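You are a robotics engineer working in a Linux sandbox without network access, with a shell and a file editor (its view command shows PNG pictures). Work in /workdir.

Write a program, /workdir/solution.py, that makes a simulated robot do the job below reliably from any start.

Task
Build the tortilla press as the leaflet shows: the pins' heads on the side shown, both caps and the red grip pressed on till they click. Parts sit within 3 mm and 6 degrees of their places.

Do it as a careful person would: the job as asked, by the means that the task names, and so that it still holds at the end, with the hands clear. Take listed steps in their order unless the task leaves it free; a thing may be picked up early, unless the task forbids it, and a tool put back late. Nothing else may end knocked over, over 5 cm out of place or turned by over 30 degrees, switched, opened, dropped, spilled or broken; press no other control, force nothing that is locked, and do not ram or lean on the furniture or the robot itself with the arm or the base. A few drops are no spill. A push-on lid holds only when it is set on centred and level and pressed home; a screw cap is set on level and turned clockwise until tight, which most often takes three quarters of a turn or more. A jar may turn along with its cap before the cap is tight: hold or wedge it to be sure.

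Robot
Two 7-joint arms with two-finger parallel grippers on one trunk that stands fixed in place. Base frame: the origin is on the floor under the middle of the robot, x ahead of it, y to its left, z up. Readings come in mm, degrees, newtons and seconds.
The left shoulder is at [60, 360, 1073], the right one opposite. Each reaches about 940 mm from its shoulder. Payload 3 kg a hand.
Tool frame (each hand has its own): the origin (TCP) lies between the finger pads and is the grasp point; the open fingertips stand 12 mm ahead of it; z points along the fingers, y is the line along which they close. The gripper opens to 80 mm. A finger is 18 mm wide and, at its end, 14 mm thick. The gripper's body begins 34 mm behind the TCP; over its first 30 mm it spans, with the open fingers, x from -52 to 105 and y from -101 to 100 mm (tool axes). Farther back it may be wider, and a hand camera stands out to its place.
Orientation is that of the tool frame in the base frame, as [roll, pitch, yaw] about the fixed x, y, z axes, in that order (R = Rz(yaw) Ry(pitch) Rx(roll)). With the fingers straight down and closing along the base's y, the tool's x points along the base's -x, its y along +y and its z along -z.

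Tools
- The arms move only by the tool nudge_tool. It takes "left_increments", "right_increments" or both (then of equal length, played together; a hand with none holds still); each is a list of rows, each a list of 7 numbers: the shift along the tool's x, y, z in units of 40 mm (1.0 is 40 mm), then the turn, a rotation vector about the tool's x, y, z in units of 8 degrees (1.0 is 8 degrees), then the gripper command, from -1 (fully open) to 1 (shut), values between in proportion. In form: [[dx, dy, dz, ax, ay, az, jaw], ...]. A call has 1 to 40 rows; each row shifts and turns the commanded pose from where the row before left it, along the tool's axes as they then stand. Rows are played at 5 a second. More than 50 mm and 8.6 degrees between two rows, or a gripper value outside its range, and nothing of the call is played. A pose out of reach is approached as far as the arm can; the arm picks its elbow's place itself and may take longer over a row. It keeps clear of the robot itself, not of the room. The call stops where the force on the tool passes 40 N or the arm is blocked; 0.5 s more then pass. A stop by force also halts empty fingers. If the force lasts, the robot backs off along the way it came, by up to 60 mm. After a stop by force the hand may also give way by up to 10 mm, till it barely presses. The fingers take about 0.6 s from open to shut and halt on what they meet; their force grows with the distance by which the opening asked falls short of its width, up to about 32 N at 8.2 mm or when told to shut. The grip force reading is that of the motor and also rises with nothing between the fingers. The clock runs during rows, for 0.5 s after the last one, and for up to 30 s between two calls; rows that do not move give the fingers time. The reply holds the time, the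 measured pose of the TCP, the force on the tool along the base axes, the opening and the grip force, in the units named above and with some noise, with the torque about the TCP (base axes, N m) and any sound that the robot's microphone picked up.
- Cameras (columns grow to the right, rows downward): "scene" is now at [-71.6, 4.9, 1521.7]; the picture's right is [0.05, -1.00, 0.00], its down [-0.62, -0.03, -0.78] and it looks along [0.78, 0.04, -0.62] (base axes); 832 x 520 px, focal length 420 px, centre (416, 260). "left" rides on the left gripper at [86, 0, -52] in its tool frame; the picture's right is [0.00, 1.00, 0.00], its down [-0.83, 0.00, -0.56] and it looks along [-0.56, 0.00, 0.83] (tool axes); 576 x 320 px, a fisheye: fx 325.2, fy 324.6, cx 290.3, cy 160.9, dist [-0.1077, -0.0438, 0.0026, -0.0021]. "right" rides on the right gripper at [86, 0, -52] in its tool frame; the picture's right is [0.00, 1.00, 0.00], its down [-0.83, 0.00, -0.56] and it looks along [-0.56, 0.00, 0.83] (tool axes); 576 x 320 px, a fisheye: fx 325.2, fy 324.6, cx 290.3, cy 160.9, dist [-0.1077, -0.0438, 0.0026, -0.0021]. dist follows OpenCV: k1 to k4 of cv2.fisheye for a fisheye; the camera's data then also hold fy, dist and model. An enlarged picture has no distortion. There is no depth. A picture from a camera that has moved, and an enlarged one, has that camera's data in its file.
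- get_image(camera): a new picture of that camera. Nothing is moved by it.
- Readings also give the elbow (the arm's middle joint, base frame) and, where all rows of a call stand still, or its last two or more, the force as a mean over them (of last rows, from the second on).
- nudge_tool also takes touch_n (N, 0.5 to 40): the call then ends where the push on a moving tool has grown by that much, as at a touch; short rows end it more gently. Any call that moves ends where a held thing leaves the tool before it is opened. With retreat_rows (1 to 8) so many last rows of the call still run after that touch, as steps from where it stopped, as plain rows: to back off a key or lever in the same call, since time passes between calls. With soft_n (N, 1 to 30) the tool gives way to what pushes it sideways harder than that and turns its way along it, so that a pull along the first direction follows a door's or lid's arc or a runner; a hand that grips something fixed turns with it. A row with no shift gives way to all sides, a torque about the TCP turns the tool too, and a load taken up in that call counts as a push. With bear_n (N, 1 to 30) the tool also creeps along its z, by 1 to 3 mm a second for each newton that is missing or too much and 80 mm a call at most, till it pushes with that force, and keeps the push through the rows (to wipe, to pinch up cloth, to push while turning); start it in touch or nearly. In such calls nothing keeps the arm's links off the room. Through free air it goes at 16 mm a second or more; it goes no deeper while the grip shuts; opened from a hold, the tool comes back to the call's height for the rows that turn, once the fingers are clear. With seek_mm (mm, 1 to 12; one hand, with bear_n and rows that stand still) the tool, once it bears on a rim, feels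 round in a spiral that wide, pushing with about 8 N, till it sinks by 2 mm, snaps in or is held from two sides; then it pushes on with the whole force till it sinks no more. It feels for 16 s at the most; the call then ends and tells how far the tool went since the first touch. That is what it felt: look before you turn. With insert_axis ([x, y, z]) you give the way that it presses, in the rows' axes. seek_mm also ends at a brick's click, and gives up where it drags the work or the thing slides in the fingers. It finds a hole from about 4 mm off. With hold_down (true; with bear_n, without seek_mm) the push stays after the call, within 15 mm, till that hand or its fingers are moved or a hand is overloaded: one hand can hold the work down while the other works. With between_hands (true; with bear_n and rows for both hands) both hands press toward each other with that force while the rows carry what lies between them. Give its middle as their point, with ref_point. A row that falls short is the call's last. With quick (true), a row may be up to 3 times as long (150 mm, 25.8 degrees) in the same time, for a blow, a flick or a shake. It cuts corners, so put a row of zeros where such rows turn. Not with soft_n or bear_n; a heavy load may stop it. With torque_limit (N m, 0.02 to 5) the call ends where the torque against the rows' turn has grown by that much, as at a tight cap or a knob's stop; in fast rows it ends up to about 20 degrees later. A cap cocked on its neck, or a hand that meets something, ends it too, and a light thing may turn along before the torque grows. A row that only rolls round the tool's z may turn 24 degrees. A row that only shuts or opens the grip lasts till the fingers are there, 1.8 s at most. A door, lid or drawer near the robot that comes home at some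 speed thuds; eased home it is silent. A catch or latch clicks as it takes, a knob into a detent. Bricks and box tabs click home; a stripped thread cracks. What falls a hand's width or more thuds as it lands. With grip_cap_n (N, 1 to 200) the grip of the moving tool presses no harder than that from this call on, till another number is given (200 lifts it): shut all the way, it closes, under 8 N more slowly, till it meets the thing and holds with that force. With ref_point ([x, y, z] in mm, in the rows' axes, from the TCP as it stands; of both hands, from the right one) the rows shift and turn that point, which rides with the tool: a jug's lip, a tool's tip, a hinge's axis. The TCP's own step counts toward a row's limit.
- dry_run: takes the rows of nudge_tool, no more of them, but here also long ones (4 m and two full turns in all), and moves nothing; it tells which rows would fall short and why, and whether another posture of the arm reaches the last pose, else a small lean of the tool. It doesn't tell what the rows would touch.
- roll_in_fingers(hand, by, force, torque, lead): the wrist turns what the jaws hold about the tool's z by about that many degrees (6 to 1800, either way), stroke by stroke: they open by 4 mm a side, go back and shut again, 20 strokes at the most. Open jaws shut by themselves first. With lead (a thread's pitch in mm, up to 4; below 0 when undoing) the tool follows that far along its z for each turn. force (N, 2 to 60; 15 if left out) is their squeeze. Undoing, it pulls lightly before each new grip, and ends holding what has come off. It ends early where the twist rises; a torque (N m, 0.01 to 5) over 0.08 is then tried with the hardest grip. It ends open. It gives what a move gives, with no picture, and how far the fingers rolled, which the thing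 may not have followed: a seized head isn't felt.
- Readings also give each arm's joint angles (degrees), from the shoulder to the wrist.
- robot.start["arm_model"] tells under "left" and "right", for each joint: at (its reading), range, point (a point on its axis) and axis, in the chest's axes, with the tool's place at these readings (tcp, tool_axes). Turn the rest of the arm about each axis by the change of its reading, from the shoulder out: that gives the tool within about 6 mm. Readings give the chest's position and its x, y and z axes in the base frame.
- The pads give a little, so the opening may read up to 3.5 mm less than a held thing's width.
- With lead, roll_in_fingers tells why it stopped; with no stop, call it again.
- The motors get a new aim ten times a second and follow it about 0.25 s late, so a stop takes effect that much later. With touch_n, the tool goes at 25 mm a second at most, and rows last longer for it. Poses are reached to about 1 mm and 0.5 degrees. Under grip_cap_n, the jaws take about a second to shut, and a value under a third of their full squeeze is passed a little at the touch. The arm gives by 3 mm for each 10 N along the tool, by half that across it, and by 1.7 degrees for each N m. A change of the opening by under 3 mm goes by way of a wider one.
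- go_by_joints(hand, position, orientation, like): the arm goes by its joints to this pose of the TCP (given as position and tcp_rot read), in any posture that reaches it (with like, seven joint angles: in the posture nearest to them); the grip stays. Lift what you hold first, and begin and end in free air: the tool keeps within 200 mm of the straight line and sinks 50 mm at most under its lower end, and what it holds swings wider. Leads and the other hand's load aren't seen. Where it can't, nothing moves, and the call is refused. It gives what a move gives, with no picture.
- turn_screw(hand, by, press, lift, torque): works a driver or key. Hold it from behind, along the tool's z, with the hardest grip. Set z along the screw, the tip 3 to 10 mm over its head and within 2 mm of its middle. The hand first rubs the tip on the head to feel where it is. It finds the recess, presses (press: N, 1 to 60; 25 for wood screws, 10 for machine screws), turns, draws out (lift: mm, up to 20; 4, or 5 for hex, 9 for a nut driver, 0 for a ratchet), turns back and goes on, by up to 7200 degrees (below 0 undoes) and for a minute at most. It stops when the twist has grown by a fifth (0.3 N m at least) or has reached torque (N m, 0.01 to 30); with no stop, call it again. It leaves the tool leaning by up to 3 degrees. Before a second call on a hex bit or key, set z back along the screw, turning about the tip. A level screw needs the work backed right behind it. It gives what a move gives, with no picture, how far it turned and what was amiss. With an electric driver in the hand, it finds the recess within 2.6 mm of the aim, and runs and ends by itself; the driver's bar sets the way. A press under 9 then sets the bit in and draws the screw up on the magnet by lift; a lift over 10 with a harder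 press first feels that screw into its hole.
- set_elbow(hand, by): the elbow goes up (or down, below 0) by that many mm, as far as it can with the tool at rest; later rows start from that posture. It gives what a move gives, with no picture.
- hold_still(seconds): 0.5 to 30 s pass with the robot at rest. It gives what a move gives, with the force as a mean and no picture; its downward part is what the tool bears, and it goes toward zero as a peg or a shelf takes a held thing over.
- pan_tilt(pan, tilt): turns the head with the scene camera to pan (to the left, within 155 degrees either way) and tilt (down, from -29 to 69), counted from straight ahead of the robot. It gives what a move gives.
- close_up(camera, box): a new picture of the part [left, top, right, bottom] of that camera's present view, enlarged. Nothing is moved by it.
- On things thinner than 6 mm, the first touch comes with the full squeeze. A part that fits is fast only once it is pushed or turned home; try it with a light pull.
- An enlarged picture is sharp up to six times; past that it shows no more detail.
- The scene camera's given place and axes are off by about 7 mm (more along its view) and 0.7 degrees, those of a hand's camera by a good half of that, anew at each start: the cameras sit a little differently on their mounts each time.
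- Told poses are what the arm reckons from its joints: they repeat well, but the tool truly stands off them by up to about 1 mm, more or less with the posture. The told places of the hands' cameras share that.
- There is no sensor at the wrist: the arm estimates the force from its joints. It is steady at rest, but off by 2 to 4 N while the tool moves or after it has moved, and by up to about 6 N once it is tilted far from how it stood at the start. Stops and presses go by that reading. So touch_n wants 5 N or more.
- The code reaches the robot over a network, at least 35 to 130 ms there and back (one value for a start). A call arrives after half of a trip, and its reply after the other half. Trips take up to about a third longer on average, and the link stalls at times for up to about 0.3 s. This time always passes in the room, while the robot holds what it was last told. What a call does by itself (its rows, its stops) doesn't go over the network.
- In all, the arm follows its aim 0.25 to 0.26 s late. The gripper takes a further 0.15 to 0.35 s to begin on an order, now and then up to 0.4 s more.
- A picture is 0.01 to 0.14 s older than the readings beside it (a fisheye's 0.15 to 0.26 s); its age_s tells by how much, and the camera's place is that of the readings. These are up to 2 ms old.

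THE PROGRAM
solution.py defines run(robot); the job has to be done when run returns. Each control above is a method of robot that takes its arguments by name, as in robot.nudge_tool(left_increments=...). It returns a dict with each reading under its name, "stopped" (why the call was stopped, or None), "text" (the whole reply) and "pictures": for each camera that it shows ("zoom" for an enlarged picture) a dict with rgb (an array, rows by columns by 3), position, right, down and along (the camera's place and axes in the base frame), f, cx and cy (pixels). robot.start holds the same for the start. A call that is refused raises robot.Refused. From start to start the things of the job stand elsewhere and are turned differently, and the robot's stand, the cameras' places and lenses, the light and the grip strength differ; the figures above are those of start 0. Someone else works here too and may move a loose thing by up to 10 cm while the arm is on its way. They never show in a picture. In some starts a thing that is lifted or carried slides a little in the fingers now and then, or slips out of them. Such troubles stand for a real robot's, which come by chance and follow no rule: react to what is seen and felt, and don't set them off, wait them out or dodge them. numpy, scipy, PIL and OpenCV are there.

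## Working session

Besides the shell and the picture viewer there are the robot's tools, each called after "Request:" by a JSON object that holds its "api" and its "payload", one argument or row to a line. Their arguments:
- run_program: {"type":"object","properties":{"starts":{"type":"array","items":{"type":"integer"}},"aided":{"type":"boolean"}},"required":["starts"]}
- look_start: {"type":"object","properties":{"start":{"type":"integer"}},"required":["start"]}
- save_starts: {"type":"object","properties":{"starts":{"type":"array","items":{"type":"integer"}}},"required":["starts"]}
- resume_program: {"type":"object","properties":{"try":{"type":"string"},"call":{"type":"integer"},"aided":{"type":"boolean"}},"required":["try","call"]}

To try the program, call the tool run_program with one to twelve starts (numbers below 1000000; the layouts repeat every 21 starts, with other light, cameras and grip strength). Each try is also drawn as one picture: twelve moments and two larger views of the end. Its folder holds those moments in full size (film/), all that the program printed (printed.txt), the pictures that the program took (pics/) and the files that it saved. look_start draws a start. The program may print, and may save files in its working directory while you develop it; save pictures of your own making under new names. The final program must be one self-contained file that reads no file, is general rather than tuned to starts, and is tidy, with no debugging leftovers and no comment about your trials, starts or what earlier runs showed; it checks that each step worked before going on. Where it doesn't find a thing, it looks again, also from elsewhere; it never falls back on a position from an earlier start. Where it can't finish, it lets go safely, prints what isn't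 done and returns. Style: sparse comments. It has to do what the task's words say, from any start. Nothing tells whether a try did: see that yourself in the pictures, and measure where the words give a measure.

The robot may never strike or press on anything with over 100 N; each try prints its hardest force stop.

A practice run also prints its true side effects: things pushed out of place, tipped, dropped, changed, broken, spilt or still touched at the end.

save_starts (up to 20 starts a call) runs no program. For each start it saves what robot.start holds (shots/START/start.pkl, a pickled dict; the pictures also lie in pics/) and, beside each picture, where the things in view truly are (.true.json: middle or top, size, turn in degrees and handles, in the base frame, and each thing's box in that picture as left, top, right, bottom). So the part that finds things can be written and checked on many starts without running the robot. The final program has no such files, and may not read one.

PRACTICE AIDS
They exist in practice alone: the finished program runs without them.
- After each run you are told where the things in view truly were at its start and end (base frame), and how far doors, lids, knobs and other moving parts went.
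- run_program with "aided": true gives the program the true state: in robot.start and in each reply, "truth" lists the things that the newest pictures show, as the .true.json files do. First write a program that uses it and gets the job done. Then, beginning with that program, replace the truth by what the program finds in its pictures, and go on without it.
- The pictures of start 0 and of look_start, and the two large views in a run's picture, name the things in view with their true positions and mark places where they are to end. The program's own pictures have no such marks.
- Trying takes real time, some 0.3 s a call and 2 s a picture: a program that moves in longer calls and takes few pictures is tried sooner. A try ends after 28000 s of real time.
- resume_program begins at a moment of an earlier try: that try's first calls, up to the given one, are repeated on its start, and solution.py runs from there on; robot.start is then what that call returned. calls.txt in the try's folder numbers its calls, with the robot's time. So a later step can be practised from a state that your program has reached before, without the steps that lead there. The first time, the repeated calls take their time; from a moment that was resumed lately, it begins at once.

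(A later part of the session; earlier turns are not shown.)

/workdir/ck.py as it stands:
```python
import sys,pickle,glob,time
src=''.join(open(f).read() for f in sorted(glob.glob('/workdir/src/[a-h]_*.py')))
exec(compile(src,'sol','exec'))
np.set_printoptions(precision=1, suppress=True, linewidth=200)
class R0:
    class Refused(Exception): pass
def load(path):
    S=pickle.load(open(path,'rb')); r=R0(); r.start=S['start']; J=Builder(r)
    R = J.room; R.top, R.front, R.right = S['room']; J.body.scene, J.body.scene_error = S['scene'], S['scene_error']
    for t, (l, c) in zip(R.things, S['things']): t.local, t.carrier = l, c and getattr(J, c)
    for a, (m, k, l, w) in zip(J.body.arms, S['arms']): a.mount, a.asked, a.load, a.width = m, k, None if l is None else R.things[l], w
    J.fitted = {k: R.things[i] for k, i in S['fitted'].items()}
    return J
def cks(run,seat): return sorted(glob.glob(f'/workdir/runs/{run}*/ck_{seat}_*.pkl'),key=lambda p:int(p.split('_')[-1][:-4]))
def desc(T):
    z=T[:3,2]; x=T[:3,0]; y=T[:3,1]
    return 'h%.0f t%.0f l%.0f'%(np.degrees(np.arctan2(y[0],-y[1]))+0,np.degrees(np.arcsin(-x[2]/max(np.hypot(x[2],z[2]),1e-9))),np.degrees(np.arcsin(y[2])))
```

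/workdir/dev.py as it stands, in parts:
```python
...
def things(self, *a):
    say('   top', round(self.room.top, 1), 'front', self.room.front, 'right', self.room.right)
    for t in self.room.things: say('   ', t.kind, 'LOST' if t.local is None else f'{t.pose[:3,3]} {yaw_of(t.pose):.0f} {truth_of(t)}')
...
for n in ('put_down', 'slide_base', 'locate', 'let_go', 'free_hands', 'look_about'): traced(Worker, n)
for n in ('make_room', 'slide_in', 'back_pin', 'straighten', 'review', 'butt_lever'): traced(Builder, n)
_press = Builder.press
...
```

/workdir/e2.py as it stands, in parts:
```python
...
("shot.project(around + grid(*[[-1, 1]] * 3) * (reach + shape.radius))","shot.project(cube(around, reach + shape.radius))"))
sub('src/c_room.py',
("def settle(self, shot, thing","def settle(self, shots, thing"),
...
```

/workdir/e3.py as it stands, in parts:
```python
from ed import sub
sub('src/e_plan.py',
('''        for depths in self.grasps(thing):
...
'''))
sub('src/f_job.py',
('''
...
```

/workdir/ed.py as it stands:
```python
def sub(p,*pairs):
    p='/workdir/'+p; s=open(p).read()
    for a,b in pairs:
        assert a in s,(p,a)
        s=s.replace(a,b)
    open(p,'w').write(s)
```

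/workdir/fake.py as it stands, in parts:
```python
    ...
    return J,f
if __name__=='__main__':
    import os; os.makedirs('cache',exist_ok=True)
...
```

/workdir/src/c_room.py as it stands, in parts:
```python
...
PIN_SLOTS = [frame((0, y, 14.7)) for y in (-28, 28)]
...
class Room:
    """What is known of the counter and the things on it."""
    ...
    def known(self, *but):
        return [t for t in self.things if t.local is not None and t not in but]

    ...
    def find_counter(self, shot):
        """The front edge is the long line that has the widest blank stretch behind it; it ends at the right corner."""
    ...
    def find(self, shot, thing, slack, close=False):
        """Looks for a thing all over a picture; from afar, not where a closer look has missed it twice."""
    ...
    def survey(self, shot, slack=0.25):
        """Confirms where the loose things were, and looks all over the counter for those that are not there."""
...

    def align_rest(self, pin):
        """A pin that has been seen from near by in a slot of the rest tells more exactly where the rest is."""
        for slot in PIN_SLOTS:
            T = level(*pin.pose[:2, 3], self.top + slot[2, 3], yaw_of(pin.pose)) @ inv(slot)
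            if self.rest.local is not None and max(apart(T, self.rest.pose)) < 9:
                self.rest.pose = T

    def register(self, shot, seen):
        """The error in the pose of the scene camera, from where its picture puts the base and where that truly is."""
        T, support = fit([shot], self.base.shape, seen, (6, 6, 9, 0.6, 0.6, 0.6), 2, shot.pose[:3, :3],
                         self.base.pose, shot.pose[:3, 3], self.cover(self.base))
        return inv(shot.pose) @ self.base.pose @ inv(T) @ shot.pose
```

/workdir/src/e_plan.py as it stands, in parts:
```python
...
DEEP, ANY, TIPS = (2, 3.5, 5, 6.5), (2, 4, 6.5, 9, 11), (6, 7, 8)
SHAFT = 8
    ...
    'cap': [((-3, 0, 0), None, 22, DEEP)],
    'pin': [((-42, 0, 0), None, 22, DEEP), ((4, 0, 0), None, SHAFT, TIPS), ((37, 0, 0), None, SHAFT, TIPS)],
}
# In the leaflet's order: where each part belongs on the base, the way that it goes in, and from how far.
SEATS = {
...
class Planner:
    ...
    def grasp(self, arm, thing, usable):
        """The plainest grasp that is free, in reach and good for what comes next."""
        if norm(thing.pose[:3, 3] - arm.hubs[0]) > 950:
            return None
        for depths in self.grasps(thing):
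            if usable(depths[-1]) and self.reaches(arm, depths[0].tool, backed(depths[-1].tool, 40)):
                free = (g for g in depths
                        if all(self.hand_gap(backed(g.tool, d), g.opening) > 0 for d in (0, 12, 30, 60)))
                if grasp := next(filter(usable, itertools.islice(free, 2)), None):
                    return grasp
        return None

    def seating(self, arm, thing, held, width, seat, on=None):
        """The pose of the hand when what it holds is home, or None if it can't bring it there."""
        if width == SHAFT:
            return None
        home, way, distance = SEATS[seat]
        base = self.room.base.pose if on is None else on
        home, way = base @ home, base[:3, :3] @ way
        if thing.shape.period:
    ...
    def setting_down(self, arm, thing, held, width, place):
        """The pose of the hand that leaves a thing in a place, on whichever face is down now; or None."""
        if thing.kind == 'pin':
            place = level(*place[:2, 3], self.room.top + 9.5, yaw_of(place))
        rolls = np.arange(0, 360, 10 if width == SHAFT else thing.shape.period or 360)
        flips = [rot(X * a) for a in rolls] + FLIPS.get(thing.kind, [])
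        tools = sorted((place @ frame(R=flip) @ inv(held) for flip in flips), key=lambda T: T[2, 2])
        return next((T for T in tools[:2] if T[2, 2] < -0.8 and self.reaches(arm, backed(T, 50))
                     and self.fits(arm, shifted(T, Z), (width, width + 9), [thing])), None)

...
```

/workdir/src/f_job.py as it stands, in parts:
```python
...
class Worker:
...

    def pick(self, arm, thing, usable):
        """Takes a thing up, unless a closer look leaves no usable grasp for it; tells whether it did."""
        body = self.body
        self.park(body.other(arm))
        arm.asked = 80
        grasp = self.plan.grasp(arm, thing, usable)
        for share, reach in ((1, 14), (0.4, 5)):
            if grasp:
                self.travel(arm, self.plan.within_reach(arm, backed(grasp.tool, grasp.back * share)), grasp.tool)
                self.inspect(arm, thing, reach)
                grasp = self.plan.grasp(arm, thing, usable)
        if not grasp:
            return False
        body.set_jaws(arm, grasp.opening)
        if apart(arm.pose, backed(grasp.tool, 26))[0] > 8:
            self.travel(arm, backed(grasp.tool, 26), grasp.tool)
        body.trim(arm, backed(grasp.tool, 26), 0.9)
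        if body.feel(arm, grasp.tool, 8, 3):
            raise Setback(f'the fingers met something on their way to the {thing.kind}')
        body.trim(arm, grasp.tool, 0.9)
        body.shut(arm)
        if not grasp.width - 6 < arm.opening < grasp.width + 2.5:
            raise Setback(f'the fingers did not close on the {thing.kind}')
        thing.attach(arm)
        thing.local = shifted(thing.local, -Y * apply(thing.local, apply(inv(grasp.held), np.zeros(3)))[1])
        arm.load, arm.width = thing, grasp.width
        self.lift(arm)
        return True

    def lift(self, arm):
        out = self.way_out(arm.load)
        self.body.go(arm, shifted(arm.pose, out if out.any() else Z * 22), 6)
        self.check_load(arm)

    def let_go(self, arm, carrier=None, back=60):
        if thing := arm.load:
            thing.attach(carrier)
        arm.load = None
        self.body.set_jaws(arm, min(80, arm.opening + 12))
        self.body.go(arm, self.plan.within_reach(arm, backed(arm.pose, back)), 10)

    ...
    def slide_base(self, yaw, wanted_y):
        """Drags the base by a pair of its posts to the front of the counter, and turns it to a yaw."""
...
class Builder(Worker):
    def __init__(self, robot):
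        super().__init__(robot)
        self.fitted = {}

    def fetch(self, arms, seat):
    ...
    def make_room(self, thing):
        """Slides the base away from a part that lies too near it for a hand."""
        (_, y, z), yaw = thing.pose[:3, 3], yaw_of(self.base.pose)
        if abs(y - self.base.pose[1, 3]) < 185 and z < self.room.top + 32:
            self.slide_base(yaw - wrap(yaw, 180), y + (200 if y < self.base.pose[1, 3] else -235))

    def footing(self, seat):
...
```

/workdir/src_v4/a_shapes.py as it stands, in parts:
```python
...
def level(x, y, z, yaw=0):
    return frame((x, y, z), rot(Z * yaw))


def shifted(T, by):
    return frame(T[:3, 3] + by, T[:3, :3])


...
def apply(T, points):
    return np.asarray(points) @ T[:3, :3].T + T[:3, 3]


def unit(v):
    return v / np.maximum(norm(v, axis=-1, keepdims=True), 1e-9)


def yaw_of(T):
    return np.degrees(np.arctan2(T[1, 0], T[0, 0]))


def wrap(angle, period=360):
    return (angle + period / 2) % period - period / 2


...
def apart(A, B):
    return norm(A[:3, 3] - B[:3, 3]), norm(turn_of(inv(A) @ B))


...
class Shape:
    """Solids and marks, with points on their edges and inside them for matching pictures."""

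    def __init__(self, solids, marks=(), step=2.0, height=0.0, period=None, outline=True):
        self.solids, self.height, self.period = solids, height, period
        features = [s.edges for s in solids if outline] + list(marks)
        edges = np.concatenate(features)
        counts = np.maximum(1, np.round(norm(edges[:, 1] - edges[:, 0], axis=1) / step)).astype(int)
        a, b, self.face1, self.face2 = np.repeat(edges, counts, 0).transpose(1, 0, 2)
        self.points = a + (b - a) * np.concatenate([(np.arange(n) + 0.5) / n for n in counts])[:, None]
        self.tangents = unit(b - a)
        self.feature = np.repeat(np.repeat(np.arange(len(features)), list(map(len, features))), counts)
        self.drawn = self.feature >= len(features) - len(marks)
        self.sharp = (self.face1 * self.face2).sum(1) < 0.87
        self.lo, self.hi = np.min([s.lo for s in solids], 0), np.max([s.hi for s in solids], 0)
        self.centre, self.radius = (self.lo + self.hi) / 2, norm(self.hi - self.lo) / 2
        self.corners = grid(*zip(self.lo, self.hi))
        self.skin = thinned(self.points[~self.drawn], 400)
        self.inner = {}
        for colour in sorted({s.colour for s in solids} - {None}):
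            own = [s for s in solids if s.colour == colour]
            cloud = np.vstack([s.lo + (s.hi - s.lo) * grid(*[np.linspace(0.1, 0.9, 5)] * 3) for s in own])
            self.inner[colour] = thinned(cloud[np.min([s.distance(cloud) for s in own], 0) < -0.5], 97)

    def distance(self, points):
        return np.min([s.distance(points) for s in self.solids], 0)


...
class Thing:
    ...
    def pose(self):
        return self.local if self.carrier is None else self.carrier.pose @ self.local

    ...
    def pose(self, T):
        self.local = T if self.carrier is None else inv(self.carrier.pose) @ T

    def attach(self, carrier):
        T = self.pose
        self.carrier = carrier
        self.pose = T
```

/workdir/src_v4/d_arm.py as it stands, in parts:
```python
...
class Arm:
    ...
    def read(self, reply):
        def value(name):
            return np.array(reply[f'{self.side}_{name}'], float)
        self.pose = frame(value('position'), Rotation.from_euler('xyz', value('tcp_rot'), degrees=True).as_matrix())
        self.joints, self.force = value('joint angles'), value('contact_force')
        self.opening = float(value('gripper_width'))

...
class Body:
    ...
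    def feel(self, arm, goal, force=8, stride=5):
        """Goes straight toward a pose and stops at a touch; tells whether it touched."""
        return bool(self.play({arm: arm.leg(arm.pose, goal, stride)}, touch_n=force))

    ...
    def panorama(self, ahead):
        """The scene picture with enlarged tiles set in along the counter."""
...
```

```bash
cd /workdir; cat > /tmp/e.py <<'EOF'
from ed import sub
sub('src/e_plan.py',
('''((37, 0, 0), None, SHAFT, TIPS)],
''','''((37, 0, 0), None, SHAFT, TIPS)],
    'rest': [((4, y, 13), X, 40, ANY) for y in (-51, 51)],
'''))
sub('src/f_job.py',
('''    def pick(self, arm, thing, usable):
        """Takes a thing up, unless a closer look leaves no usable grasp for it; tells whether it did."""
''','''    def seize(self, arm, thing, usable):
        """Closes a hand on a thing and gives the grasp; None if a closer look leaves no usable one."""
'''),
('''        if not grasp:
            return False
        body.set_jaws''','''        if not grasp:
            return None
        body.set_jaws'''),
('''        thing.attach(arm)
        thing.local = shifted(thing.local, -Y * apply(thing.local, apply(inv(grasp.held), np.zeros(3)))[1])
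        arm.load, arm.width = thing, grasp.width
        self.lift(arm)
        return True
''','''        return grasp

    def pick(self, arm, thing, usable):
        if grasp := self.seize(arm, thing, usable):
            thing.attach(arm)
            thing.local = shifted(thing.local, -Y * apply(thing.local, inv(grasp.held)[:3, 3])[1])
            arm.load, arm.width = thing, grasp.width
            self.lift(arm)
        return bool(grasp)
'''),
('''        """Slides the base away from a part that lies too near it for a hand."""
        (_, y, z), yaw = thing.pose[:3, 3], yaw_of(self.base.pose)
        if abs(y - self.base.pose[1, 3]) < 185 and z < self.room.top + 32:
            self.slide_base(yaw - wrap(yaw, 180), y + (200 if y < self.base.pose[1, 3] else -235))
''','''        """Draws the rest nearer for a pin that is too far, or slides the base away from a part that is too near it."""
        (_, y, z), yaw = thing.pose[:3, 3], yaw_of(self.base.pose)
        if thing in self.room.on_rest() and not self.rest_drawn:
            self.draw_rest(self.right)
        elif abs(y - self.base.pose[1, 3]) < 185 and z < self.room.top + 32:
            self.slide_base(yaw - wrap(yaw, 180), y + (200 if y < self.base.pose[1, 3] else -235))

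    def draw_rest(self, arm):
        """The rest is no part of the press, so it is moved once only, and by less than 5 cm."""
        rest, pins = self.room.rest, self.room.on_rest()
        if self.seize(arm, rest, bool):
            self.rest_drawn, start = True, arm.pose
            self.body.feel(arm, shifted(start, unit((arm.hubs[0] - rest.pose[:3, 3]) * [1, 1, 0]) * 41), 12, 4)
            for thing in (rest, *pins):
                thing.pose = shifted(thing.pose, (arm.pose - start)[:3, 3] * [1, 1, 0])
            self.let_go(arm)
'''),
("        self.fitted = {}\n", "        self.fitted, self.rest_drawn = {}, False\n"),
)
sub('src/c_room.py',
('''    def align_rest(self, pin):
        """A pin that has been seen from near by in a slot of the rest tells more exactly where the rest is."""
        for slot in PIN_SLOTS:
            T = level(*pin.pose[:2, 3], self.top + slot[2, 3], yaw_of(pin.pose)) @ inv(slot)
            if self.rest.local is not None and max(apart(T, self.rest.pose)) < 9:
                self.rest.pose = T
''','''    def rest_under(self, pin):
        """The pose of the rest as a pin in one of its slots has it; None if the pin lies elsewhere."""
        poses = (level(*pin.pose[:2, 3], self.top + slot[2, 3], yaw_of(pin.pose)) @ inv(slot) for slot in PIN_SLOTS)
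        return next((T for T in poses if self.rest.local is not None and max(apart(T, self.rest.pose)) < 10), None)

    def on_rest(self):
        return [t for t in self.known() if t.kind == 'pin' and self.rest_under(t) is not None]
'''))
sub('src/f_job.py',
('''        if thing.kind == 'pin':
            self.room.align_rest(thing)
''','''        if thing in self.room.on_rest():
            self.room.rest.pose = self.room.rest_under(thing)
'''))
sub('dev.py', ("('make_room', ", "('make_room', 'draw_rest', "))
EOF
python3 /tmp/e.py; python3 build.py dev.py; time python3 fake.py -v 12  | tr '|' '\n' | grep -A1 "pin\|rest"
```

```text
 r:pin22@347,-156,21 h-100 t12 l-4 
 ->h-90 t12 l-8 
--
 r:rest40@332,-105,19 h170 t12 l-0 
 -> base 140,175,0 
 r:pin8@375,-100,21 h-100 t18 l-16 
 ->h135 t18 l4 
 r:pin22@40,-220,14 h135 t12 l0 
 ->h-90 t16 l-8 
real	0m24.726s
user	0m24.874s
sys	0m0.040s
```

```bash
cd /workdir; cat > sv.py <<'EOF'
exec(open('/workdir/ck.py').read())
import json,t2,os
from multiprocessing import Pool
def pic(path):
    d=json.load(open(path[:-4]+'.json')); d={k:(np.array(v) if isinstance(v,list) else v) for k,v in d.items()}
    if 'f' not in d: d['f']=d.get('focal') or d.get('fx')
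    d['rgb']=cv2.imread(path)[...,::-1].copy(); return d
def one(a):
    run,slack=a; n=int(run.split('start')[-1])
    J=load(cks(run.split('/')[-1],'plate')[0]); base=J.room.base.pose; top=J.room.top
    sc=sorted(glob.glob(run+'/pics/*_scene.png'))[1]; k=int(os.path.basename(sc)[:3]); q=[{'scene':pic(sc)}]+[{'zoom':pic(f'{run}/pics/{k+i:03d}_zoom.png')} for i in (1,2,3)]
    J.body.call=lambda *a,**k:{'pictures':q.pop(0)}; J.body.scene_error=np.eye(4)
    shot=J.body.panorama(750); room=Room(); room.find_counter(shot); room.find(shot,room.leaflet,10); room.find(shot,room.base,10)
    seen=room.base.pose; room.base.pose=base; room.top=top; shot.pose=shot.pose@room.register(shot,seen); room.find_counter(shot); room.find(shot,room.leaflet,2); room.survey(shot,slack)
    tr=t2.load(n%21)[1]; out=[]
    for t in room.things[2:]:
        if t.kind in tr:
            if t.local is None: out.append((t.kind,np.full(3,99.))); continue
            e=min((t.pose[:3,3]-T[:3,3] for T in tr[t.kind]),key=norm); out.append((t.kind,e))
    return n,slack,out
if __name__=='__main__':
    runs=sorted(sum([glob.glob(f'/workdir/runs/{p}_start*') for p in sys.argv[1].split(',')],[]))
    for slack in map(float,sys.argv[2:]):
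        R=Pool(2).map(one,[(r,slack) for r in runs]); E=np.array([e for _,_,o in R for _,e in o])
        print(slack,'rms',np.sqrt((E[norm(E,axis=1)<20]**2).mean(0)),[(n,k,e.round(0).tolist()) for n,_,o in R for k,e in o if norm(e)>5])
EOF
cat runs/021_start28/pics/005_scene.json | head -c 500; time python3 sv.py 020,021 2 0.25 0.08
```

```text
{"position": [-70.6, 11.5, 1525.6], "right": [0.1222, -0.9925, 0.0], "down": [-0.5821, -0.0717, -0.8099], "along": [0.8039, 0.099, -0.5865], "f": 356.8, "cx": 416.0, "cy": 260.0, "age_s": 0.032}2.0 rms [2.7 1.2 1.5] [(30, 'rest', [-3.0, 1.0, 4.0]), (30, 'pin', [-8.0, 2.0, 5.0]), (30, 'pin', [-8.0, 2.0, 5.0]), (38, 'plate', [-7.0, -1.0, 2.0]), (38, 'block', [-5.0, 2.0, 1.0]), (38, 'lever', [-5.0, -0.0, 2.0]), (23, 'pin', [-7.0, 0.0, 1.0]), (23, 'pin', [-6.0, -0.0, 1.0]), (25, 'block', [-4.0, -1.0, 3.0]), (28, 'pin', [-6.0, 1.0, 4.0]), (28, 'pin', [-5.0, 1.0, 4.0]), (29, 'pin', [-5.0, -2.0, 1.0]), (33, 'rest', [-4.0, -0.0, 3.0]), (33, 'pin', [-6.0, -2.0, 4.0]), (33, 'pin', [-5.0, -1.0, 4.0]), (38, 'plate', [-7.0, -1.0, 2.0]), (38, 'block', [-5.0, 3.0, 1.0])]
0.25 rms [1.8 1.2 0.7] [(38, 'plate', [-5.0, 0.0, 1.0]), (38, 'block', [-5.0, 2.0, 1.0]), (23, 'pin', [-5.0, -0.0, 0.0]), (29, 'pin', [-5.0, -2.0, 1.0]), (38, 'plate', [-5.0, 0.0, 0.0]), (38, 'block', [-5.0, 3.0, 0.0])]
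0.08 rms [1.8 1.2 0.7] [(38, 'plate', [-5.0, 0.0, 1.0]), (38, 'block', [-5.0, 2.0, 1.0]), (23, 'pin', [-5.0, -0.0, 0.0]), (29, 'pin', [-5.0, -2.0, 1.0]), (38, 'plate', [-5.0, 0.0, 0.0]), (38, 'block', [-5.0, 3.0, 0.0])]
real	2m44.751s
user	5m10.962s
sys	0m3.205s
```

Request:
{"api": "run_program", "payload": {
  "starts": [33,53,45,43,39,59,49,26,31,36,37,40],
  "aided": true
}}

```text
start 33: the program ran to its end; ended at 937 s after 569 calls; force stops 5, the hardest at 40 N; side effects: none; picture: runs/022_start33/film.png
truly, at the start (base frame, mm): press base middle [756.0, 135.0, 970.0], turned -7.0 degrees; top plate middle [650.0, 454.0, 940.0], turned -98.0 degrees; pressure block middle [614.0, 660.0, 930.0], turned 48.0 degrees; press lever middle [740.0, -16.0, 926.0], turned 172.0 degrees; pivot pin middle [855.0, -113.0, 930.0], turned 80.0 degrees; pivot pin middle [910.0, -123.0, 930.0], turned 80.0 degrees; lever grip middle [645.0, -93.0, 929.0], turned -165.0 degrees; pin cap middle [724.0, -218.0, 924.0], turned 32.0 degrees; pin cap middle [679.0, -285.0, 924.0], turned -20.0 degrees
truly, at the end (base frame, mm): press base middle [648.0, 169.0, 970.0], turned -2.0 degrees; top plate middle [632.0, 169.0, 973.0], turned -2.0 degrees; pressure block middle [703.0, 167.0, 983.0], turned 178.0 degrees; press lever middle [639.0, 170.0, 1009.0], turned 6.0 degrees; pivot pin middle [539.0, 169.0, 977.0], turned -2.0 degrees; pivot pin middle [754.0, 163.0, 1008.0], turned -2.0 degrees; lever grip middle [497.0, 174.0, 1009.0], turned -82.0 degrees; pin cap middle [541.0, 215.0, 977.0], turned -2.0 degrees; pin cap middle [755.0, 210.0, 1008.0], turned -2.0 degrees; fridge door middle [351.0, -719.0, 1262.0], turned to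 0.0 degrees (shut 0.0, open 112.0)
truly, parts that move: fridge door turns from 0 (shut) to 112 (open) degrees: 0 at the start, 0 to 0 on the way, 0 at the end; wrap drawer slides from 0 (shut) to 357 (open) mm: 0 at the start, 0 to 0 on the way, 0 at the end; baking tool drawer slides from 0 (shut) to 357 (open) mm: 0 at the start, 0 to 0 on the way, 0 at the end
 from its place.
The low cap is 2.6 mm and 0.6 degrees from its place.
The block is 1.7 mm and 0.6 degrees from its place.
The lever is 1.2 mm and 0.5 degrees from its place.
The high pin is 0.9 mm and 0.3 degrees from its place.
The high cap is 0.4 mm and 0.6 degrees from its place.
The grip is 0.8 mm and 1.2 degrees from its place.
[568 932s] free_hands
The press is built.
...................................................................................................
...................................................................................................
...................................................................................................
...................................................................................................
...................................................................................................
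...................................................................................................
...................................................................................................
...................................................................................................
...................................................................................................
...................................................................................................
...................................................................................................
...................................................................................................
...................................................................................................
...................................................................................................
...................................................................................................

[569 936s] END 8 [(17, 'the plate is not where it was'), (62, 'the base met something'), (83, 'the base met something'), (104, 'the base met something'), (292, 'the left hand did not get to its place (stopped in row 2 (left hand): the force on the tool passed its limit at 40 N (the readings are from after the stop); the commanded pose is now the measured one)'), (301, 'the cap could not be put down level'), (432, 'the right hand did not get to its place (stopped in row 25 (right hand): the held thing left the tool; the commanded pose is now the measured one)'), (432, 'the pin has slipped out of the hand')] cpu 57

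start 53: the program ran to its end; ended at 821 s after 430 calls; force stops 1, the hardest at 40 N; side effects: none; picture: runs/022_start53/film.png
truly, at the start (base frame, mm): press base middle [698.0, 74.0, 970.0], turned 170.0 degrees; top plate middle [657.0, 394.0, 940.0], turned 76.0 degrees; pressure block middle [676.0, 585.0, 930.0], turned -136.0 degrees; press lever middle [709.0, -60.0, 926.0], turned -180.0 degrees; pivot pin middle [835.0, -153.0, 930.0], turned 116.0 degrees; pivot pin middle [885.0, -128.0, 930.0], turned 116.0 degrees; lever grip middle [706.0, -154.0, 929.0], turned -153.0 degrees; pin cap middle [754.0, -223.0, 924.0], turned 19.0 degrees; pin cap middle [657.0, -281.0, 924.0], turned 33.0 degrees; pin rest middle [866.0, -152.0, 923.0], turned -64.0 degrees
truly, at the end (base frame, mm): press base middle [647.0, 126.0, 970.0], turned 1.0 degrees; top plate middle [630.0, 126.0, 973.0], turned 1.0 degrees; pressure block middle [702.0, 128.0, 983.0], turned 0.0 degrees; press lever middle [637.0, 126.0, 1009.0], turned -1.0 degrees; pivot pin middle [753.0, 124.0, 1008.0], turned -179.0 degrees; pivot pin middle [539.0, 121.0, 977.0], turned -179.0 degrees; lever grip middle [495.0, 123.0, 1009.0], turned -63.0 degrees; pin cap middle [538.0, 168.0, 977.0], turned -178.0 degrees; pin cap middle [752.0, 171.0, 1008.0], turned 1.0 degrees
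truly, parts that move: wrap drawer slides from 0 (shut) to 357 (open) mm: 0 at the start, 0 to 0 on the way, 0 at the end; baking tool drawer slides from 0 (shut) to 357 (open) mm: 0 at the start, 0 to 0 on the way, 0 at the end
 [-0.5 -0.   1.3] yaw 0 tilt 0
The plate is 1.1 mm and 0.3 degrees from its place.
The low pin is 0.7 mm and 1.4 degrees from its place.
The low cap is 0.6 mm and 0.8 degrees from its place.
The block is 1.9 mm and 0.7 degrees from its place.
The lever is 1.0 mm and 0.6 degrees from its place.
The high pin is 1.2 mm and 0.6 degrees from its place.
The high cap is 0.4 mm and 0.3 degrees from its place.
The grip is 1.2 mm and 1.2 degrees from its place.
[429 817s] free_hands
The press is built.
...................................................................................................
...................................................................................................
...................................................................................................
...................................................................................................
...................................................................................................
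...................................................................................................
...................................................................................................
...................................................................................................
...................................................................................................
...................................................................................................
...................................................................................................
...................................................................................................
...................................................................................................
...................................................................................................
...................................................................................................

[430 821s] END 8 [(60, 'the base met something'), (117, 'the right hand did not get to its place (stopped in row 7 (right hand): the held thing left the tool; the commanded pose is now the measured one)'), (117, 'the pin has slipped out of the hand'), (242, 'the lever is not where it was'), (307, 'the right hand did not get to its place (stopped in row 7 (right hand): the held thing left the tool; the commanded pose is now the measured one)'), (307, 'the pin has slipped out of the hand')] cpu 48

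start 45: the program ran to its end; ended at 628 s after 321 calls; force stops 0; side effects: none; picture: runs/022_start45/film.png
truly, at the start (base frame, mm): press base middle [797.0, 83.0, 970.0], turned 2.0 degrees; top plate middle [619.0, 351.0, 940.0], turned 76.0 degrees; pressure block middle [634.0, 540.0, 930.0], turned 178.0 degrees; press lever middle [726.0, -62.0, 926.0], turned 171.0 degrees; pivot pin middle [833.0, -253.0, 930.0], turned 114.0 degrees; pivot pin middle [884.0, -231.0, 930.0], turned 114.0 degrees; lever grip middle [751.0, -163.0, 929.0], turned 175.0 degrees; pin cap middle [609.0, -130.0, 924.0], turned 4.0 degrees; pin cap middle [623.0, -309.0, 924.0], turned -26.0 degrees; pin rest middle [864.0, -254.0, 923.0], turned -66.0 degrees
truly, at the end (base frame, mm): press base middle [649.0, 129.0, 970.0], turned 0.0 degrees; top plate middle [632.0, 128.0, 973.0], turned 0.0 degrees; pressure block middle [703.0, 128.0, 983.0], turned 0.0 degrees; press lever middle [638.0, 130.0, 1009.0], turned 2.0 degrees; pivot pin middle [540.0, 125.0, 977.0], turned 0.0 degrees; pivot pin middle [754.0, 125.0, 1008.0], turned 0.0 degrees; lever grip middle [754.0, -164.0, 929.0], turned -122.0 degrees; pin cap middle [540.0, 172.0, 977.0], turned 0.0 degrees; pin cap middle [701.0, -148.0, 924.0], turned 4.0 degrees
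truly, parts that move: wrap drawer slides from 0 (shut) to 357 (open) mm: 0 at the start, 0 to 0 on the way, 0 at the end; baking tool drawer slides from 0 (shut) to 357 (open) mm: 0 at the start, 0 to 0 on the way, 0 at the end
319 622s] inspect right cap 25 0.7
[320 622s]   match cap 0.78 [-0.3 -0.5 -0.2] [-0.1 -0.   0. ]
[320 622s]   match cap 0.74 [-0.3 -0.5 -0.2] [-0.1 -0.  -0. ]
[320 622s]    -> [ 701.3 -148.3  926.5] -92.4 err [ 0.3 -0.3  2.5] yaw -6 tilt 90
[320 622s] make_room cap
[320 622s] SETBACK there is no way to bring the cap to its place
Setback: there is no way to bring the cap to its place.
[320 622s] free_hands
Not fitted: high cap, grip.
...................................................................................................
...................................................................................................
...................................................................................................
...................................................................................................
...................................................................................................
...................................................................................................
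...................................................................................................
...................................................................................................
...................................................................................................
...................................................................................................
...................................................................................................
...................................................................................................
...................................................................................................
...................................................................................................
...................................................................................................

[321 628s] END 6 [(248, 'the left hand did not get to its place (stopped in row 16 (left hand): the held thing left the tool; the commanded pose is now the measured one)'), (248, 'the cap has slipped out of the hand'), (260, 'there is no way to bring the cap to its place'), (272, 'there is no way to bring the cap to its place'), (284, 'there is no way to bring the cap to its place'), (296, 'there is no way to bring the cap to its place'), (308, 'there is no way to bring the cap to its place'), (320, 'there is no way to bring the cap to its place')] cpu 63

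start 43: the program ran to its end; ended at 684 s after 401 calls; force stops 1, the hardest at 40 N; side effects: none; picture: runs/022_start43/film.png
truly, at the start (base frame, mm): press base middle [746.0, -76.0, 970.0], turned 4.0 degrees; top plate middle [650.0, 199.0, 940.0], turned 79.0 degrees; pressure block middle [659.0, 390.0, 930.0], turned -19.0 degrees; press lever middle [735.0, -205.0, 926.0], turned -179.0 degrees; pivot pin middle [820.0, -382.0, 930.0], turned 93.0 degrees; pivot pin middle [876.0, -379.0, 930.0], turned 93.0 degrees; lever grip middle [593.0, -302.0, 929.0], turned 179.0 degrees; pin cap middle [725.0, -276.0, 924.0], turned 31.0 degrees; pin cap middle [655.0, -422.0, 924.0], turned 27.0 degrees; tortilla press leaflet middle [870.0, 278.0, 1048.0], turned -91.0 degrees
truly, at the end (base frame, mm): press base middle [649.0, -30.0, 970.0], turned -2.0 degrees; top plate middle [632.0, -29.0, 973.0], turned -2.0 degrees; pressure block middle [704.0, -32.0, 983.0], turned -2.0 degrees; press lever middle [638.0, -29.0, 1009.0], turned -1.0 degrees; pivot pin middle [753.0, -38.0, 1008.0], turned -2.0 degrees; pivot pin middle [541.0, -28.0, 977.0], turned 178.0 degrees; lever grip middle [593.0, -302.0, 929.0], turned 179.0 degrees; pin cap middle [543.0, 18.0, 977.0], turned 178.0 degrees; pin cap middle [642.0, -366.0, 925.0], turned 51.0 degrees
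truly, parts that move: wrap drawer slides from 0 (shut) to 357 (open) mm: 0 at the start, 0 to 0 on the way, 0 at the end; baking tool drawer slides from 0 (shut) to 357 (open) mm: 0 at the start, 0 to 0 on the way, 0 at the end
365.7  925.6] 148.4 err [-0.1  0.3  0.6] yaw 7 tilt 0
[399 678s] make_room cap
[399 678s] SETBACK there is no way to bring the cap to its place
Setback: there is no way to bring the cap to its place.
[399 678s] free_hands
[401 684s]    go_by_joints
Not fitted: high cap, grip.
...................................................................................................
...................................................................................................
...................................................................................................
...................................................................................................
...................................................................................................
...................................................................................................
...................................................................................................
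...................................................................................................
...................................................................................................
...................................................................................................
...................................................................................................
...................................................................................................
...................................................................................................
...................................................................................................
...................................................................................................

[401 684s] END 6 [(97, 'the base met something'), (118, 'the base met something'), (188, 'the right hand did not get to its place (stopped in row 8 (right hand): the held thing left the tool; the commanded pose is now the measured one)'), (188, 'the cap has slipped out of the hand'), (218, 'the cap is not where it was'), (332, 'there is no way to bring the cap to its place'), (343, 'there is no way to bring the cap to its place'), (355, 'there is no way to bring the cap to its place'), (366, 'there is no way to bring the cap to its place'), (377, 'there is no way to bring the cap to its place'), (388, 'there is no way to bring the cap to its place'), (399, 'there is no way to bring the cap to its place')] cpu 48

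start 39: the program ran to its end; ended at 717 s after 391 calls; force stops 2, the hardest at 40 N; side effects: none; picture: runs/022_start39/film.png
truly, at the start (base frame, mm): press base middle [808.0, -21.0, 970.0], turned -6.0 degrees; top plate middle [650.0, 270.0, 940.0], turned 169.0 degrees; pressure block middle [704.0, 480.0, 930.0], turned -26.0 degrees; press lever middle [728.0, -166.0, 926.0], turned 177.0 degrees; pivot pin middle [719.0, -368.0, 930.0], turned 127.0 degrees; pivot pin middle [763.0, -335.0, 930.0], turned 127.0 degrees; lever grip middle [596.0, -253.0, 929.0], turned -178.0 degrees; pin cap middle [611.0, -298.0, 924.0], turned -18.0 degrees; pin cap middle [629.0, -417.0, 924.0], turned -10.0 degrees; pin rest middle [749.0, -362.0, 923.0], turned -53.0 degrees; tortilla press leaflet middle [879.0, 310.0, 1048.0], turned -90.0 degrees
truly, at the end (base frame, mm): press base middle [641.0, 7.0, 970.0], turned -6.0 degrees; top plate middle [625.0, 9.0, 973.0], turned -7.0 degrees; pressure block middle [696.0, 0.0, 983.0], turned 173.0 degrees; press lever middle [632.0, 9.0, 1009.0], turned -8.0 degrees; pivot pin middle [746.0, -7.0, 1008.0], turned -6.0 degrees; pivot pin middle [533.0, 16.0, 977.0], turned -6.0 degrees; lever grip middle [490.0, 23.0, 1009.0], turned 55.0 degrees; pin cap middle [751.0, 39.0, 1008.0], turned -6.0 degrees; pin cap middle [538.0, 62.0, 977.0], turned 174.0 degrees
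truly, parts that move: wrap drawer slides from 0 (shut) to 357 (open) mm: 0 at the start, 0 to 0 on the way, 0 at the end; baking tool drawer slides from 0 (shut) to 357 (open) mm: 0 at the start, 0 to 0 on the way, 0 at the end
1.6] yaw -0 tilt 0
[390 712s] measure grip grip
[390 712s]   fit refit grip [388] 0.95 moved [0.6 0.3 0.2] [ 1.2 -1.6 -0.2]
[390 712s]    error grip True [ 0.7 -0.   0.1] 1.7413408227489597 err [0.8 0.6 0.4] yaw 29 tilt 90 | base err [0.5 0.5 1.6] yaw -0 tilt 0
The plate is 1.3 mm and 1.6 degrees from its place.
The low pin is 3.5 mm and 2.4 degrees from its place.
The low cap is 1.6 mm and 0.3 degrees from its place.
The lever is 1.7 mm and 1.9 degrees from its place.
The high pin is 2.4 mm and 1.7 degrees from its place.
The high cap is 0.6 mm and 0.4 degrees from its place.
The grip is 0.7 mm and 1.7 degrees from its place.
[390 712s] free_hands
The press is built.
...................................................................................................
...................................................................................................
...................................................................................................
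...................................................................................................
...................................................................................................
...................................................................................................
...................................................................................................
...................................................................................................
...................................................................................................
...................................................................................................
...................................................................................................
...................................................................................................
...................................................................................................
...................................................................................................
...................................................................................................

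[391 717s] END 8 [(22, 'the base met something'), (71, 'the base met something'), (92, 'the base met something'), (180, 'the left hand did not get to its place (stopped in row 12 (left hand): the held thing left the tool; the commanded pose is now the measured one)'), (180, 'the cap has slipped out of the hand')] cpu 29

start 59: the program ran to its end; ended at 619 s after 310 calls; force stops 0; side effects: none; picture: runs/022_start59/film.png
truly, at the start (base frame, mm): press base middle [811.0, 135.0, 970.0], turned -2.0 degrees; top plate middle [616.0, 406.0, 940.0], turned -79.0 degrees; pressure block middle [708.0, 676.0, 930.0], turned -100.0 degrees; press lever middle [775.0, -26.0, 926.0], turned 176.0 degrees; pivot pin middle [803.0, -201.0, 930.0], turned 94.0 degrees; pivot pin middle [859.0, -197.0, 930.0], turned 94.0 degrees; lever grip middle [738.0, -112.0, 929.0], turned 166.0 degrees; pin cap middle [589.0, -54.0, 924.0], turned -25.0 degrees; pin cap middle [606.0, -107.0, 924.0], turned 18.0 degrees; pin rest middle [832.0, -212.0, 923.0], turned -86.0 degrees
truly, at the end (base frame, mm): press base middle [651.0, 165.0, 970.0], turned -1.0 degrees; top plate middle [634.0, 166.0, 973.0], turned -1.0 degrees; pressure block middle [705.0, 165.0, 983.0], turned -1.0 degrees; press lever middle [641.0, 166.0, 1009.0], turned -1.0 degrees; pivot pin middle [542.0, 163.0, 977.0], turned 0.0 degrees; pivot pin middle [756.0, 161.0, 1008.0], turned -1.0 degrees; lever grip middle [499.0, 167.0, 1009.0], turned 73.0 degrees; pin cap middle [542.0, 210.0, 977.0], turned 0.0 degrees; pin cap middle [757.0, 208.0, 1008.0], turned -1.0 degrees; fridge door middle [351.0, -719.0, 1262.0], turned to 0.0 degrees (shut 0.0, open 112.0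)
truly, parts that move: fridge door turns from 0 (shut) to 112 (open) degrees: 0 at the start, 0 to 0 on the way, 0 at the end; wrap drawer slides from 0 (shut) to 357 (open) mm: 0 at the start, 0 to 0 on the way, 0 at the end; baking tool drawer slides from 0 (shut) to 357 (open) mm: 0 at the start, 0 to 0 on the way, 0 at the end
] yaw 1 tilt 0
[309 615s] measure cap high cap
[309 615s]   fit refit cap [307] 0.80 moved [ 1.2 -0.   0.1] [-0.4  1.7 -0.3]
[309 615s]    error high cap True [ 0.9 -0.4 -0.2] 0.23827358984428332 err [0.3 1.2 1.9] yaw 1 tilt 90 | base err [0.  1.5 2.2] yaw 1 tilt 0
[309 615s] measure grip grip
[309 615s]   fit refit grip [307] 0.87 moved [1.4 0.2 0.6] [ 0.3 -1.3 -0. ]
[309 615s]    error grip True [1.3 0.8 0.7] 1.0688062119080544 err [1.1 0.9 1.3] yaw 17 tilt 90 | base err [0.  1.5 2.2] yaw 1 tilt 0
The plate is 1.7 mm and 0.7 degrees from its place.
The low pin is 0.8 mm and 0.4 degrees from its place.
The low cap is 2.4 mm and 0.5 degrees from its place.
The block is 1.5 mm and 0.7 degrees from its place.
The lever is 1.3 mm and 0.3 degrees from its place.
The high pin is 0.8 mm and 0.1 degrees from its place.
The high cap is 1.0 mm and 0.2 degrees from its place.
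The grip is 1.7 mm and 1.1 degrees from its place.
[309 615s] free_hands
The press is built.
...................................................................................................
...................................................................................................
...................................................................................................
...................................................................................................
...................................................................................................
...................................................................................................
...................................................................................................
...................................................................................................
...................................................................................................
...................................................................................................
...................................................................................................
...................................................................................................
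...................................................................................................
...................................................................................................
...................................................................................................

[310 619s] END 8 [] cpu 29

start 49: the program ran to its end; ended at 402 s after 213 calls; force stops 0; side effects: none; picture: runs/022_start49/film.png
truly, at the start (base frame, mm): press base middle [796.0, 15.0, 970.0], turned -1.0 degrees; top plate middle [657.0, 247.0, 940.0], turned 104.0 degrees; pressure block middle [595.0, 437.0, 930.0], turned -129.0 degrees; press lever middle [791.0, -124.0, 926.0], turned -174.0 degrees; pivot pin middle [783.0, -258.0, 930.0], turned 78.0 degrees; pivot pin middle [838.0, -269.0, 930.0], turned 78.0 degrees; lever grip middle [582.0, -146.0, 929.0], turned 180.0 degrees; pin cap middle [657.0, -294.0, 924.0], turned 26.0 degrees; pin cap middle [561.0, -354.0, 924.0], turned 10.0 degrees; pin rest middle [808.0, -276.0, 923.0], turned -102.0 degrees
truly, at the end (base frame, mm): press base middle [641.0, 5.0, 970.0], turned -3.0 degrees; top plate middle [624.0, 5.0, 973.0], turned -4.0 degrees; pressure block middle [606.0, 195.0, 935.0], turned 179.0 degrees; press lever middle [791.0, -124.0, 926.0], turned -174.0 degrees; pivot pin middle [782.0, -257.0, 930.0], turned -32.0 degrees; pivot pin middle [532.0, 8.0, 977.0], turned -3.0 degrees; lever grip middle [582.0, -146.0, 929.0], turned 180.0 degrees; pin cap middle [657.0, -294.0, 924.0], turned 26.0 degrees; pin cap middle [535.0, 54.0, 977.0], turned -3.0 degrees
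truly, parts that move: wrap drawer slides from 0 (shut) to 357 (open) mm: 0 at the start, 0 to 0 on the way, 0 at the end; baking tool drawer slides from 0 (shut) to 357 (open) mm: 0 at the start, 0 to 0 on the way, 0 at the end
92s] locate block
[211 396s] inspect left block 25 0.7
[212 396s]   match block 0.79 [ 0.6 -0.3 -0.3] [-0.  0. -0.]
[212 396s]    -> [606.6 194.7 934.9] -124.2 err [ 0.6 -0.3 -0.1] yaw -33 tilt 90
[212 396s] make_room block
[212 396s] SETBACK there is no way to bring the block to its place
Setback: there is no way to bring the block to its place.
[212 396s] free_hands
Not fitted: block, lever, high pin, high cap, grip.
...................................................................................................
...................................................................................................
...................................................................................................
...................................................................................................
...................................................................................................
...................................................................................................
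...................................................................................................
...................................................................................................
...................................................................................................
...................................................................................................
...................................................................................................
...................................................................................................
...................................................................................................
...................................................................................................
...................................................................................................

[213 402s] END 3 [(130, 'the left hand did not get to its place (stopped in row 33 (left hand): the held thing left the tool; the commanded pose is now the measured one)'), (130, 'the block has slipped out of the hand'), (157, 'there is no way to bring the block to its place'), (168, 'there is no way to bring the block to its place'), (179, 'there is no way to bring the block to its place'), (190, 'there is no way to bring the block to its place'), (201, 'there is no way to bring the block to its place'), (212, 'there is no way to bring the block to its place')] cpu 46

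start 26: the program ran to its end; ended at 626 s after 367 calls; force stops 0; side effects: none; picture: runs/022_start26/film.png
truly, at the start (base frame, mm): press base middle [752.0, 78.0, 970.0], turned 1.0 degrees; top plate middle [645.0, 376.0, 940.0], turned -92.0 degrees; pressure block middle [645.0, 601.0, 930.0], turned -135.0 degrees; press lever middle [754.0, -52.0, 926.0], turned 179.0 degrees; pivot pin middle [811.0, -146.0, 930.0], turned 50.0 degrees; pivot pin middle [854.0, -182.0, 930.0], turned 50.0 degrees; lever grip middle [584.0, -158.0, 929.0], turned 171.0 degrees; pin cap middle [540.0, -86.0, 924.0], turned -16.0 degrees; pin cap middle [609.0, -309.0, 924.0], turned -29.0 degrees; pin rest middle [824.0, -174.0, 923.0], turned -130.0 degrees; tortilla press leaflet middle [861.0, 392.0, 1048.0], turned -89.0 degrees
truly, at the end (base frame, mm): press base middle [657.0, 82.0, 970.0], turned 0.0 degrees; top plate middle [640.0, 81.0, 973.0], turned -1.0 degrees; pressure block middle [711.0, 81.0, 983.0], turned -1.0 degrees; press lever middle [754.0, -52.0, 926.0], turned 179.0 degrees; pivot pin middle [811.0, -146.0, 930.0], turned -71.0 degrees; pivot pin middle [549.0, 79.0, 977.0], turned 180.0 degrees; lever grip middle [584.0, -158.0, 929.0], turned 171.0 degrees; pin cap middle [538.0, -86.0, 924.0], turned -14.0 degrees; pin cap middle [549.0, 125.0, 977.0], turned 0.0 degrees
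truly, parts that move: wrap drawer slides from 0 (shut) to 357 (open) mm: 0 at the start, 0 to 0 on the way, 0 at the end; baking tool drawer slides from 0 (shut) to 357 (open) mm: 0 at the start, 0 to 0 on the way, 0 at the end
366 616s] make_room lever
[366 616s] slide_base -5.245803791353865e-15 148.91271878209463
[366 616s] SETBACK there is no way to bring the lever to its place
Setback: there is no way to bring the lever to its place.
[366 616s] free_hands
Not fitted: lever, high pin, high cap, grip.
...................................................................................................
...................................................................................................
...................................................................................................
...................................................................................................
...................................................................................................
...................................................................................................
...................................................................................................
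...................................................................................................
...................................................................................................
...................................................................................................
...................................................................................................
...................................................................................................
...................................................................................................
...................................................................................................
...................................................................................................

[367 626s] END 4 [(142, 'the low pin does not go in'), (148, 'the pin could not be put down level'), (239, 'the left hand did not get to its place (stopped in row 12 (left hand): the held thing left the tool; the commanded pose is now the measured one)'), (239, 'the block has slipped out of the hand'), (282, 'there is no way to bring the lever to its place'), (296, 'there is no way to bring the lever to its place'), (310, 'there is no way to bring the lever to its place'), (324, 'there is no way to bring the lever to its place'), (338, 'there is no way to bring the lever to its place'), (352, 'there is no way to bring the lever to its place'), (366, 'there is no way to bring the lever to its place')] cpu 92

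start 31: the program ran to its end; ended at 718 s after 430 calls; force stops 2, the hardest at 40 N; side effects: none; picture: runs/022_start31/film.png
truly, at the start (base frame, mm): press base middle [760.0, 13.0, 970.0], turned -1.0 degrees; top plate middle [642.0, 262.0, 940.0], turned 12.0 degrees; pressure block middle [595.0, 560.0, 930.0], turned 10.0 degrees; press lever middle [738.0, -133.0, 926.0], turned 179.0 degrees; pivot pin middle [734.0, -286.0, 930.0], turned 52.0 degrees; pivot pin middle [779.0, -320.0, 930.0], turned 52.0 degrees; lever grip middle [586.0, -199.0, 929.0], turned -167.0 degrees; pin cap middle [622.0, -255.0, 924.0], turned -34.0 degrees; pin cap middle [561.0, -321.0, 924.0], turned 13.0 degrees; pin rest middle [748.0, -314.0, 923.0], turned -128.0 degrees; tortilla press leaflet middle [879.0, 360.0, 1048.0], turned -90.0 degrees
truly, at the end (base frame, mm): press base middle [654.0, 53.0, 970.0], turned -1.0 degrees; top plate middle [638.0, 53.0, 973.0], turned -2.0 degrees; pressure block middle [709.0, 51.0, 983.0], turned -2.0 degrees; press lever middle [645.0, 53.0, 1009.0], turned -6.0 degrees; pivot pin middle [760.0, 47.0, 1008.0], turned -1.0 degrees; pivot pin middle [546.0, 52.0, 977.0], turned -1.0 degrees; lever grip middle [503.0, 55.0, 1009.0], turned 28.0 degrees; pin cap middle [761.0, 93.0, 1008.0], turned -2.0 degrees; pin cap middle [547.0, 99.0, 977.0], turned -1.0 degrees
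truly, parts that move: wrap drawer slides from 0 (shut) to 357 (open) mm: 0 at the start, 0 to 0 on the way, 0 at the end; baking tool drawer slides from 0 (shut) to 357 (open) mm: 0 at the start, 0 to 0 on the way, 0 at the end
gh cap True [-0.4 -1.8  0.1] 0.16851656133462117 err [-0.7 -0.8  1.4] yaw 1 tilt 90 | base err [ 0.5 -0.2  1.8] yaw -0 tilt 0
[429 713s] measure grip grip
[429 713s]   fit refit grip [427] 0.93 moved [ 0.5 -0.3  0.6] [ 0.  -1.   0.1]
[429 713s]    error grip True [ 0.5 -1.4  0.1] 1.198498203697735 err [-0.1 -0.2  0.8] yaw -29 tilt 90 | base err [ 0.5 -0.2  1.8] yaw -0 tilt 0
The plate is 1.3 mm and 0.5 degrees from its place.
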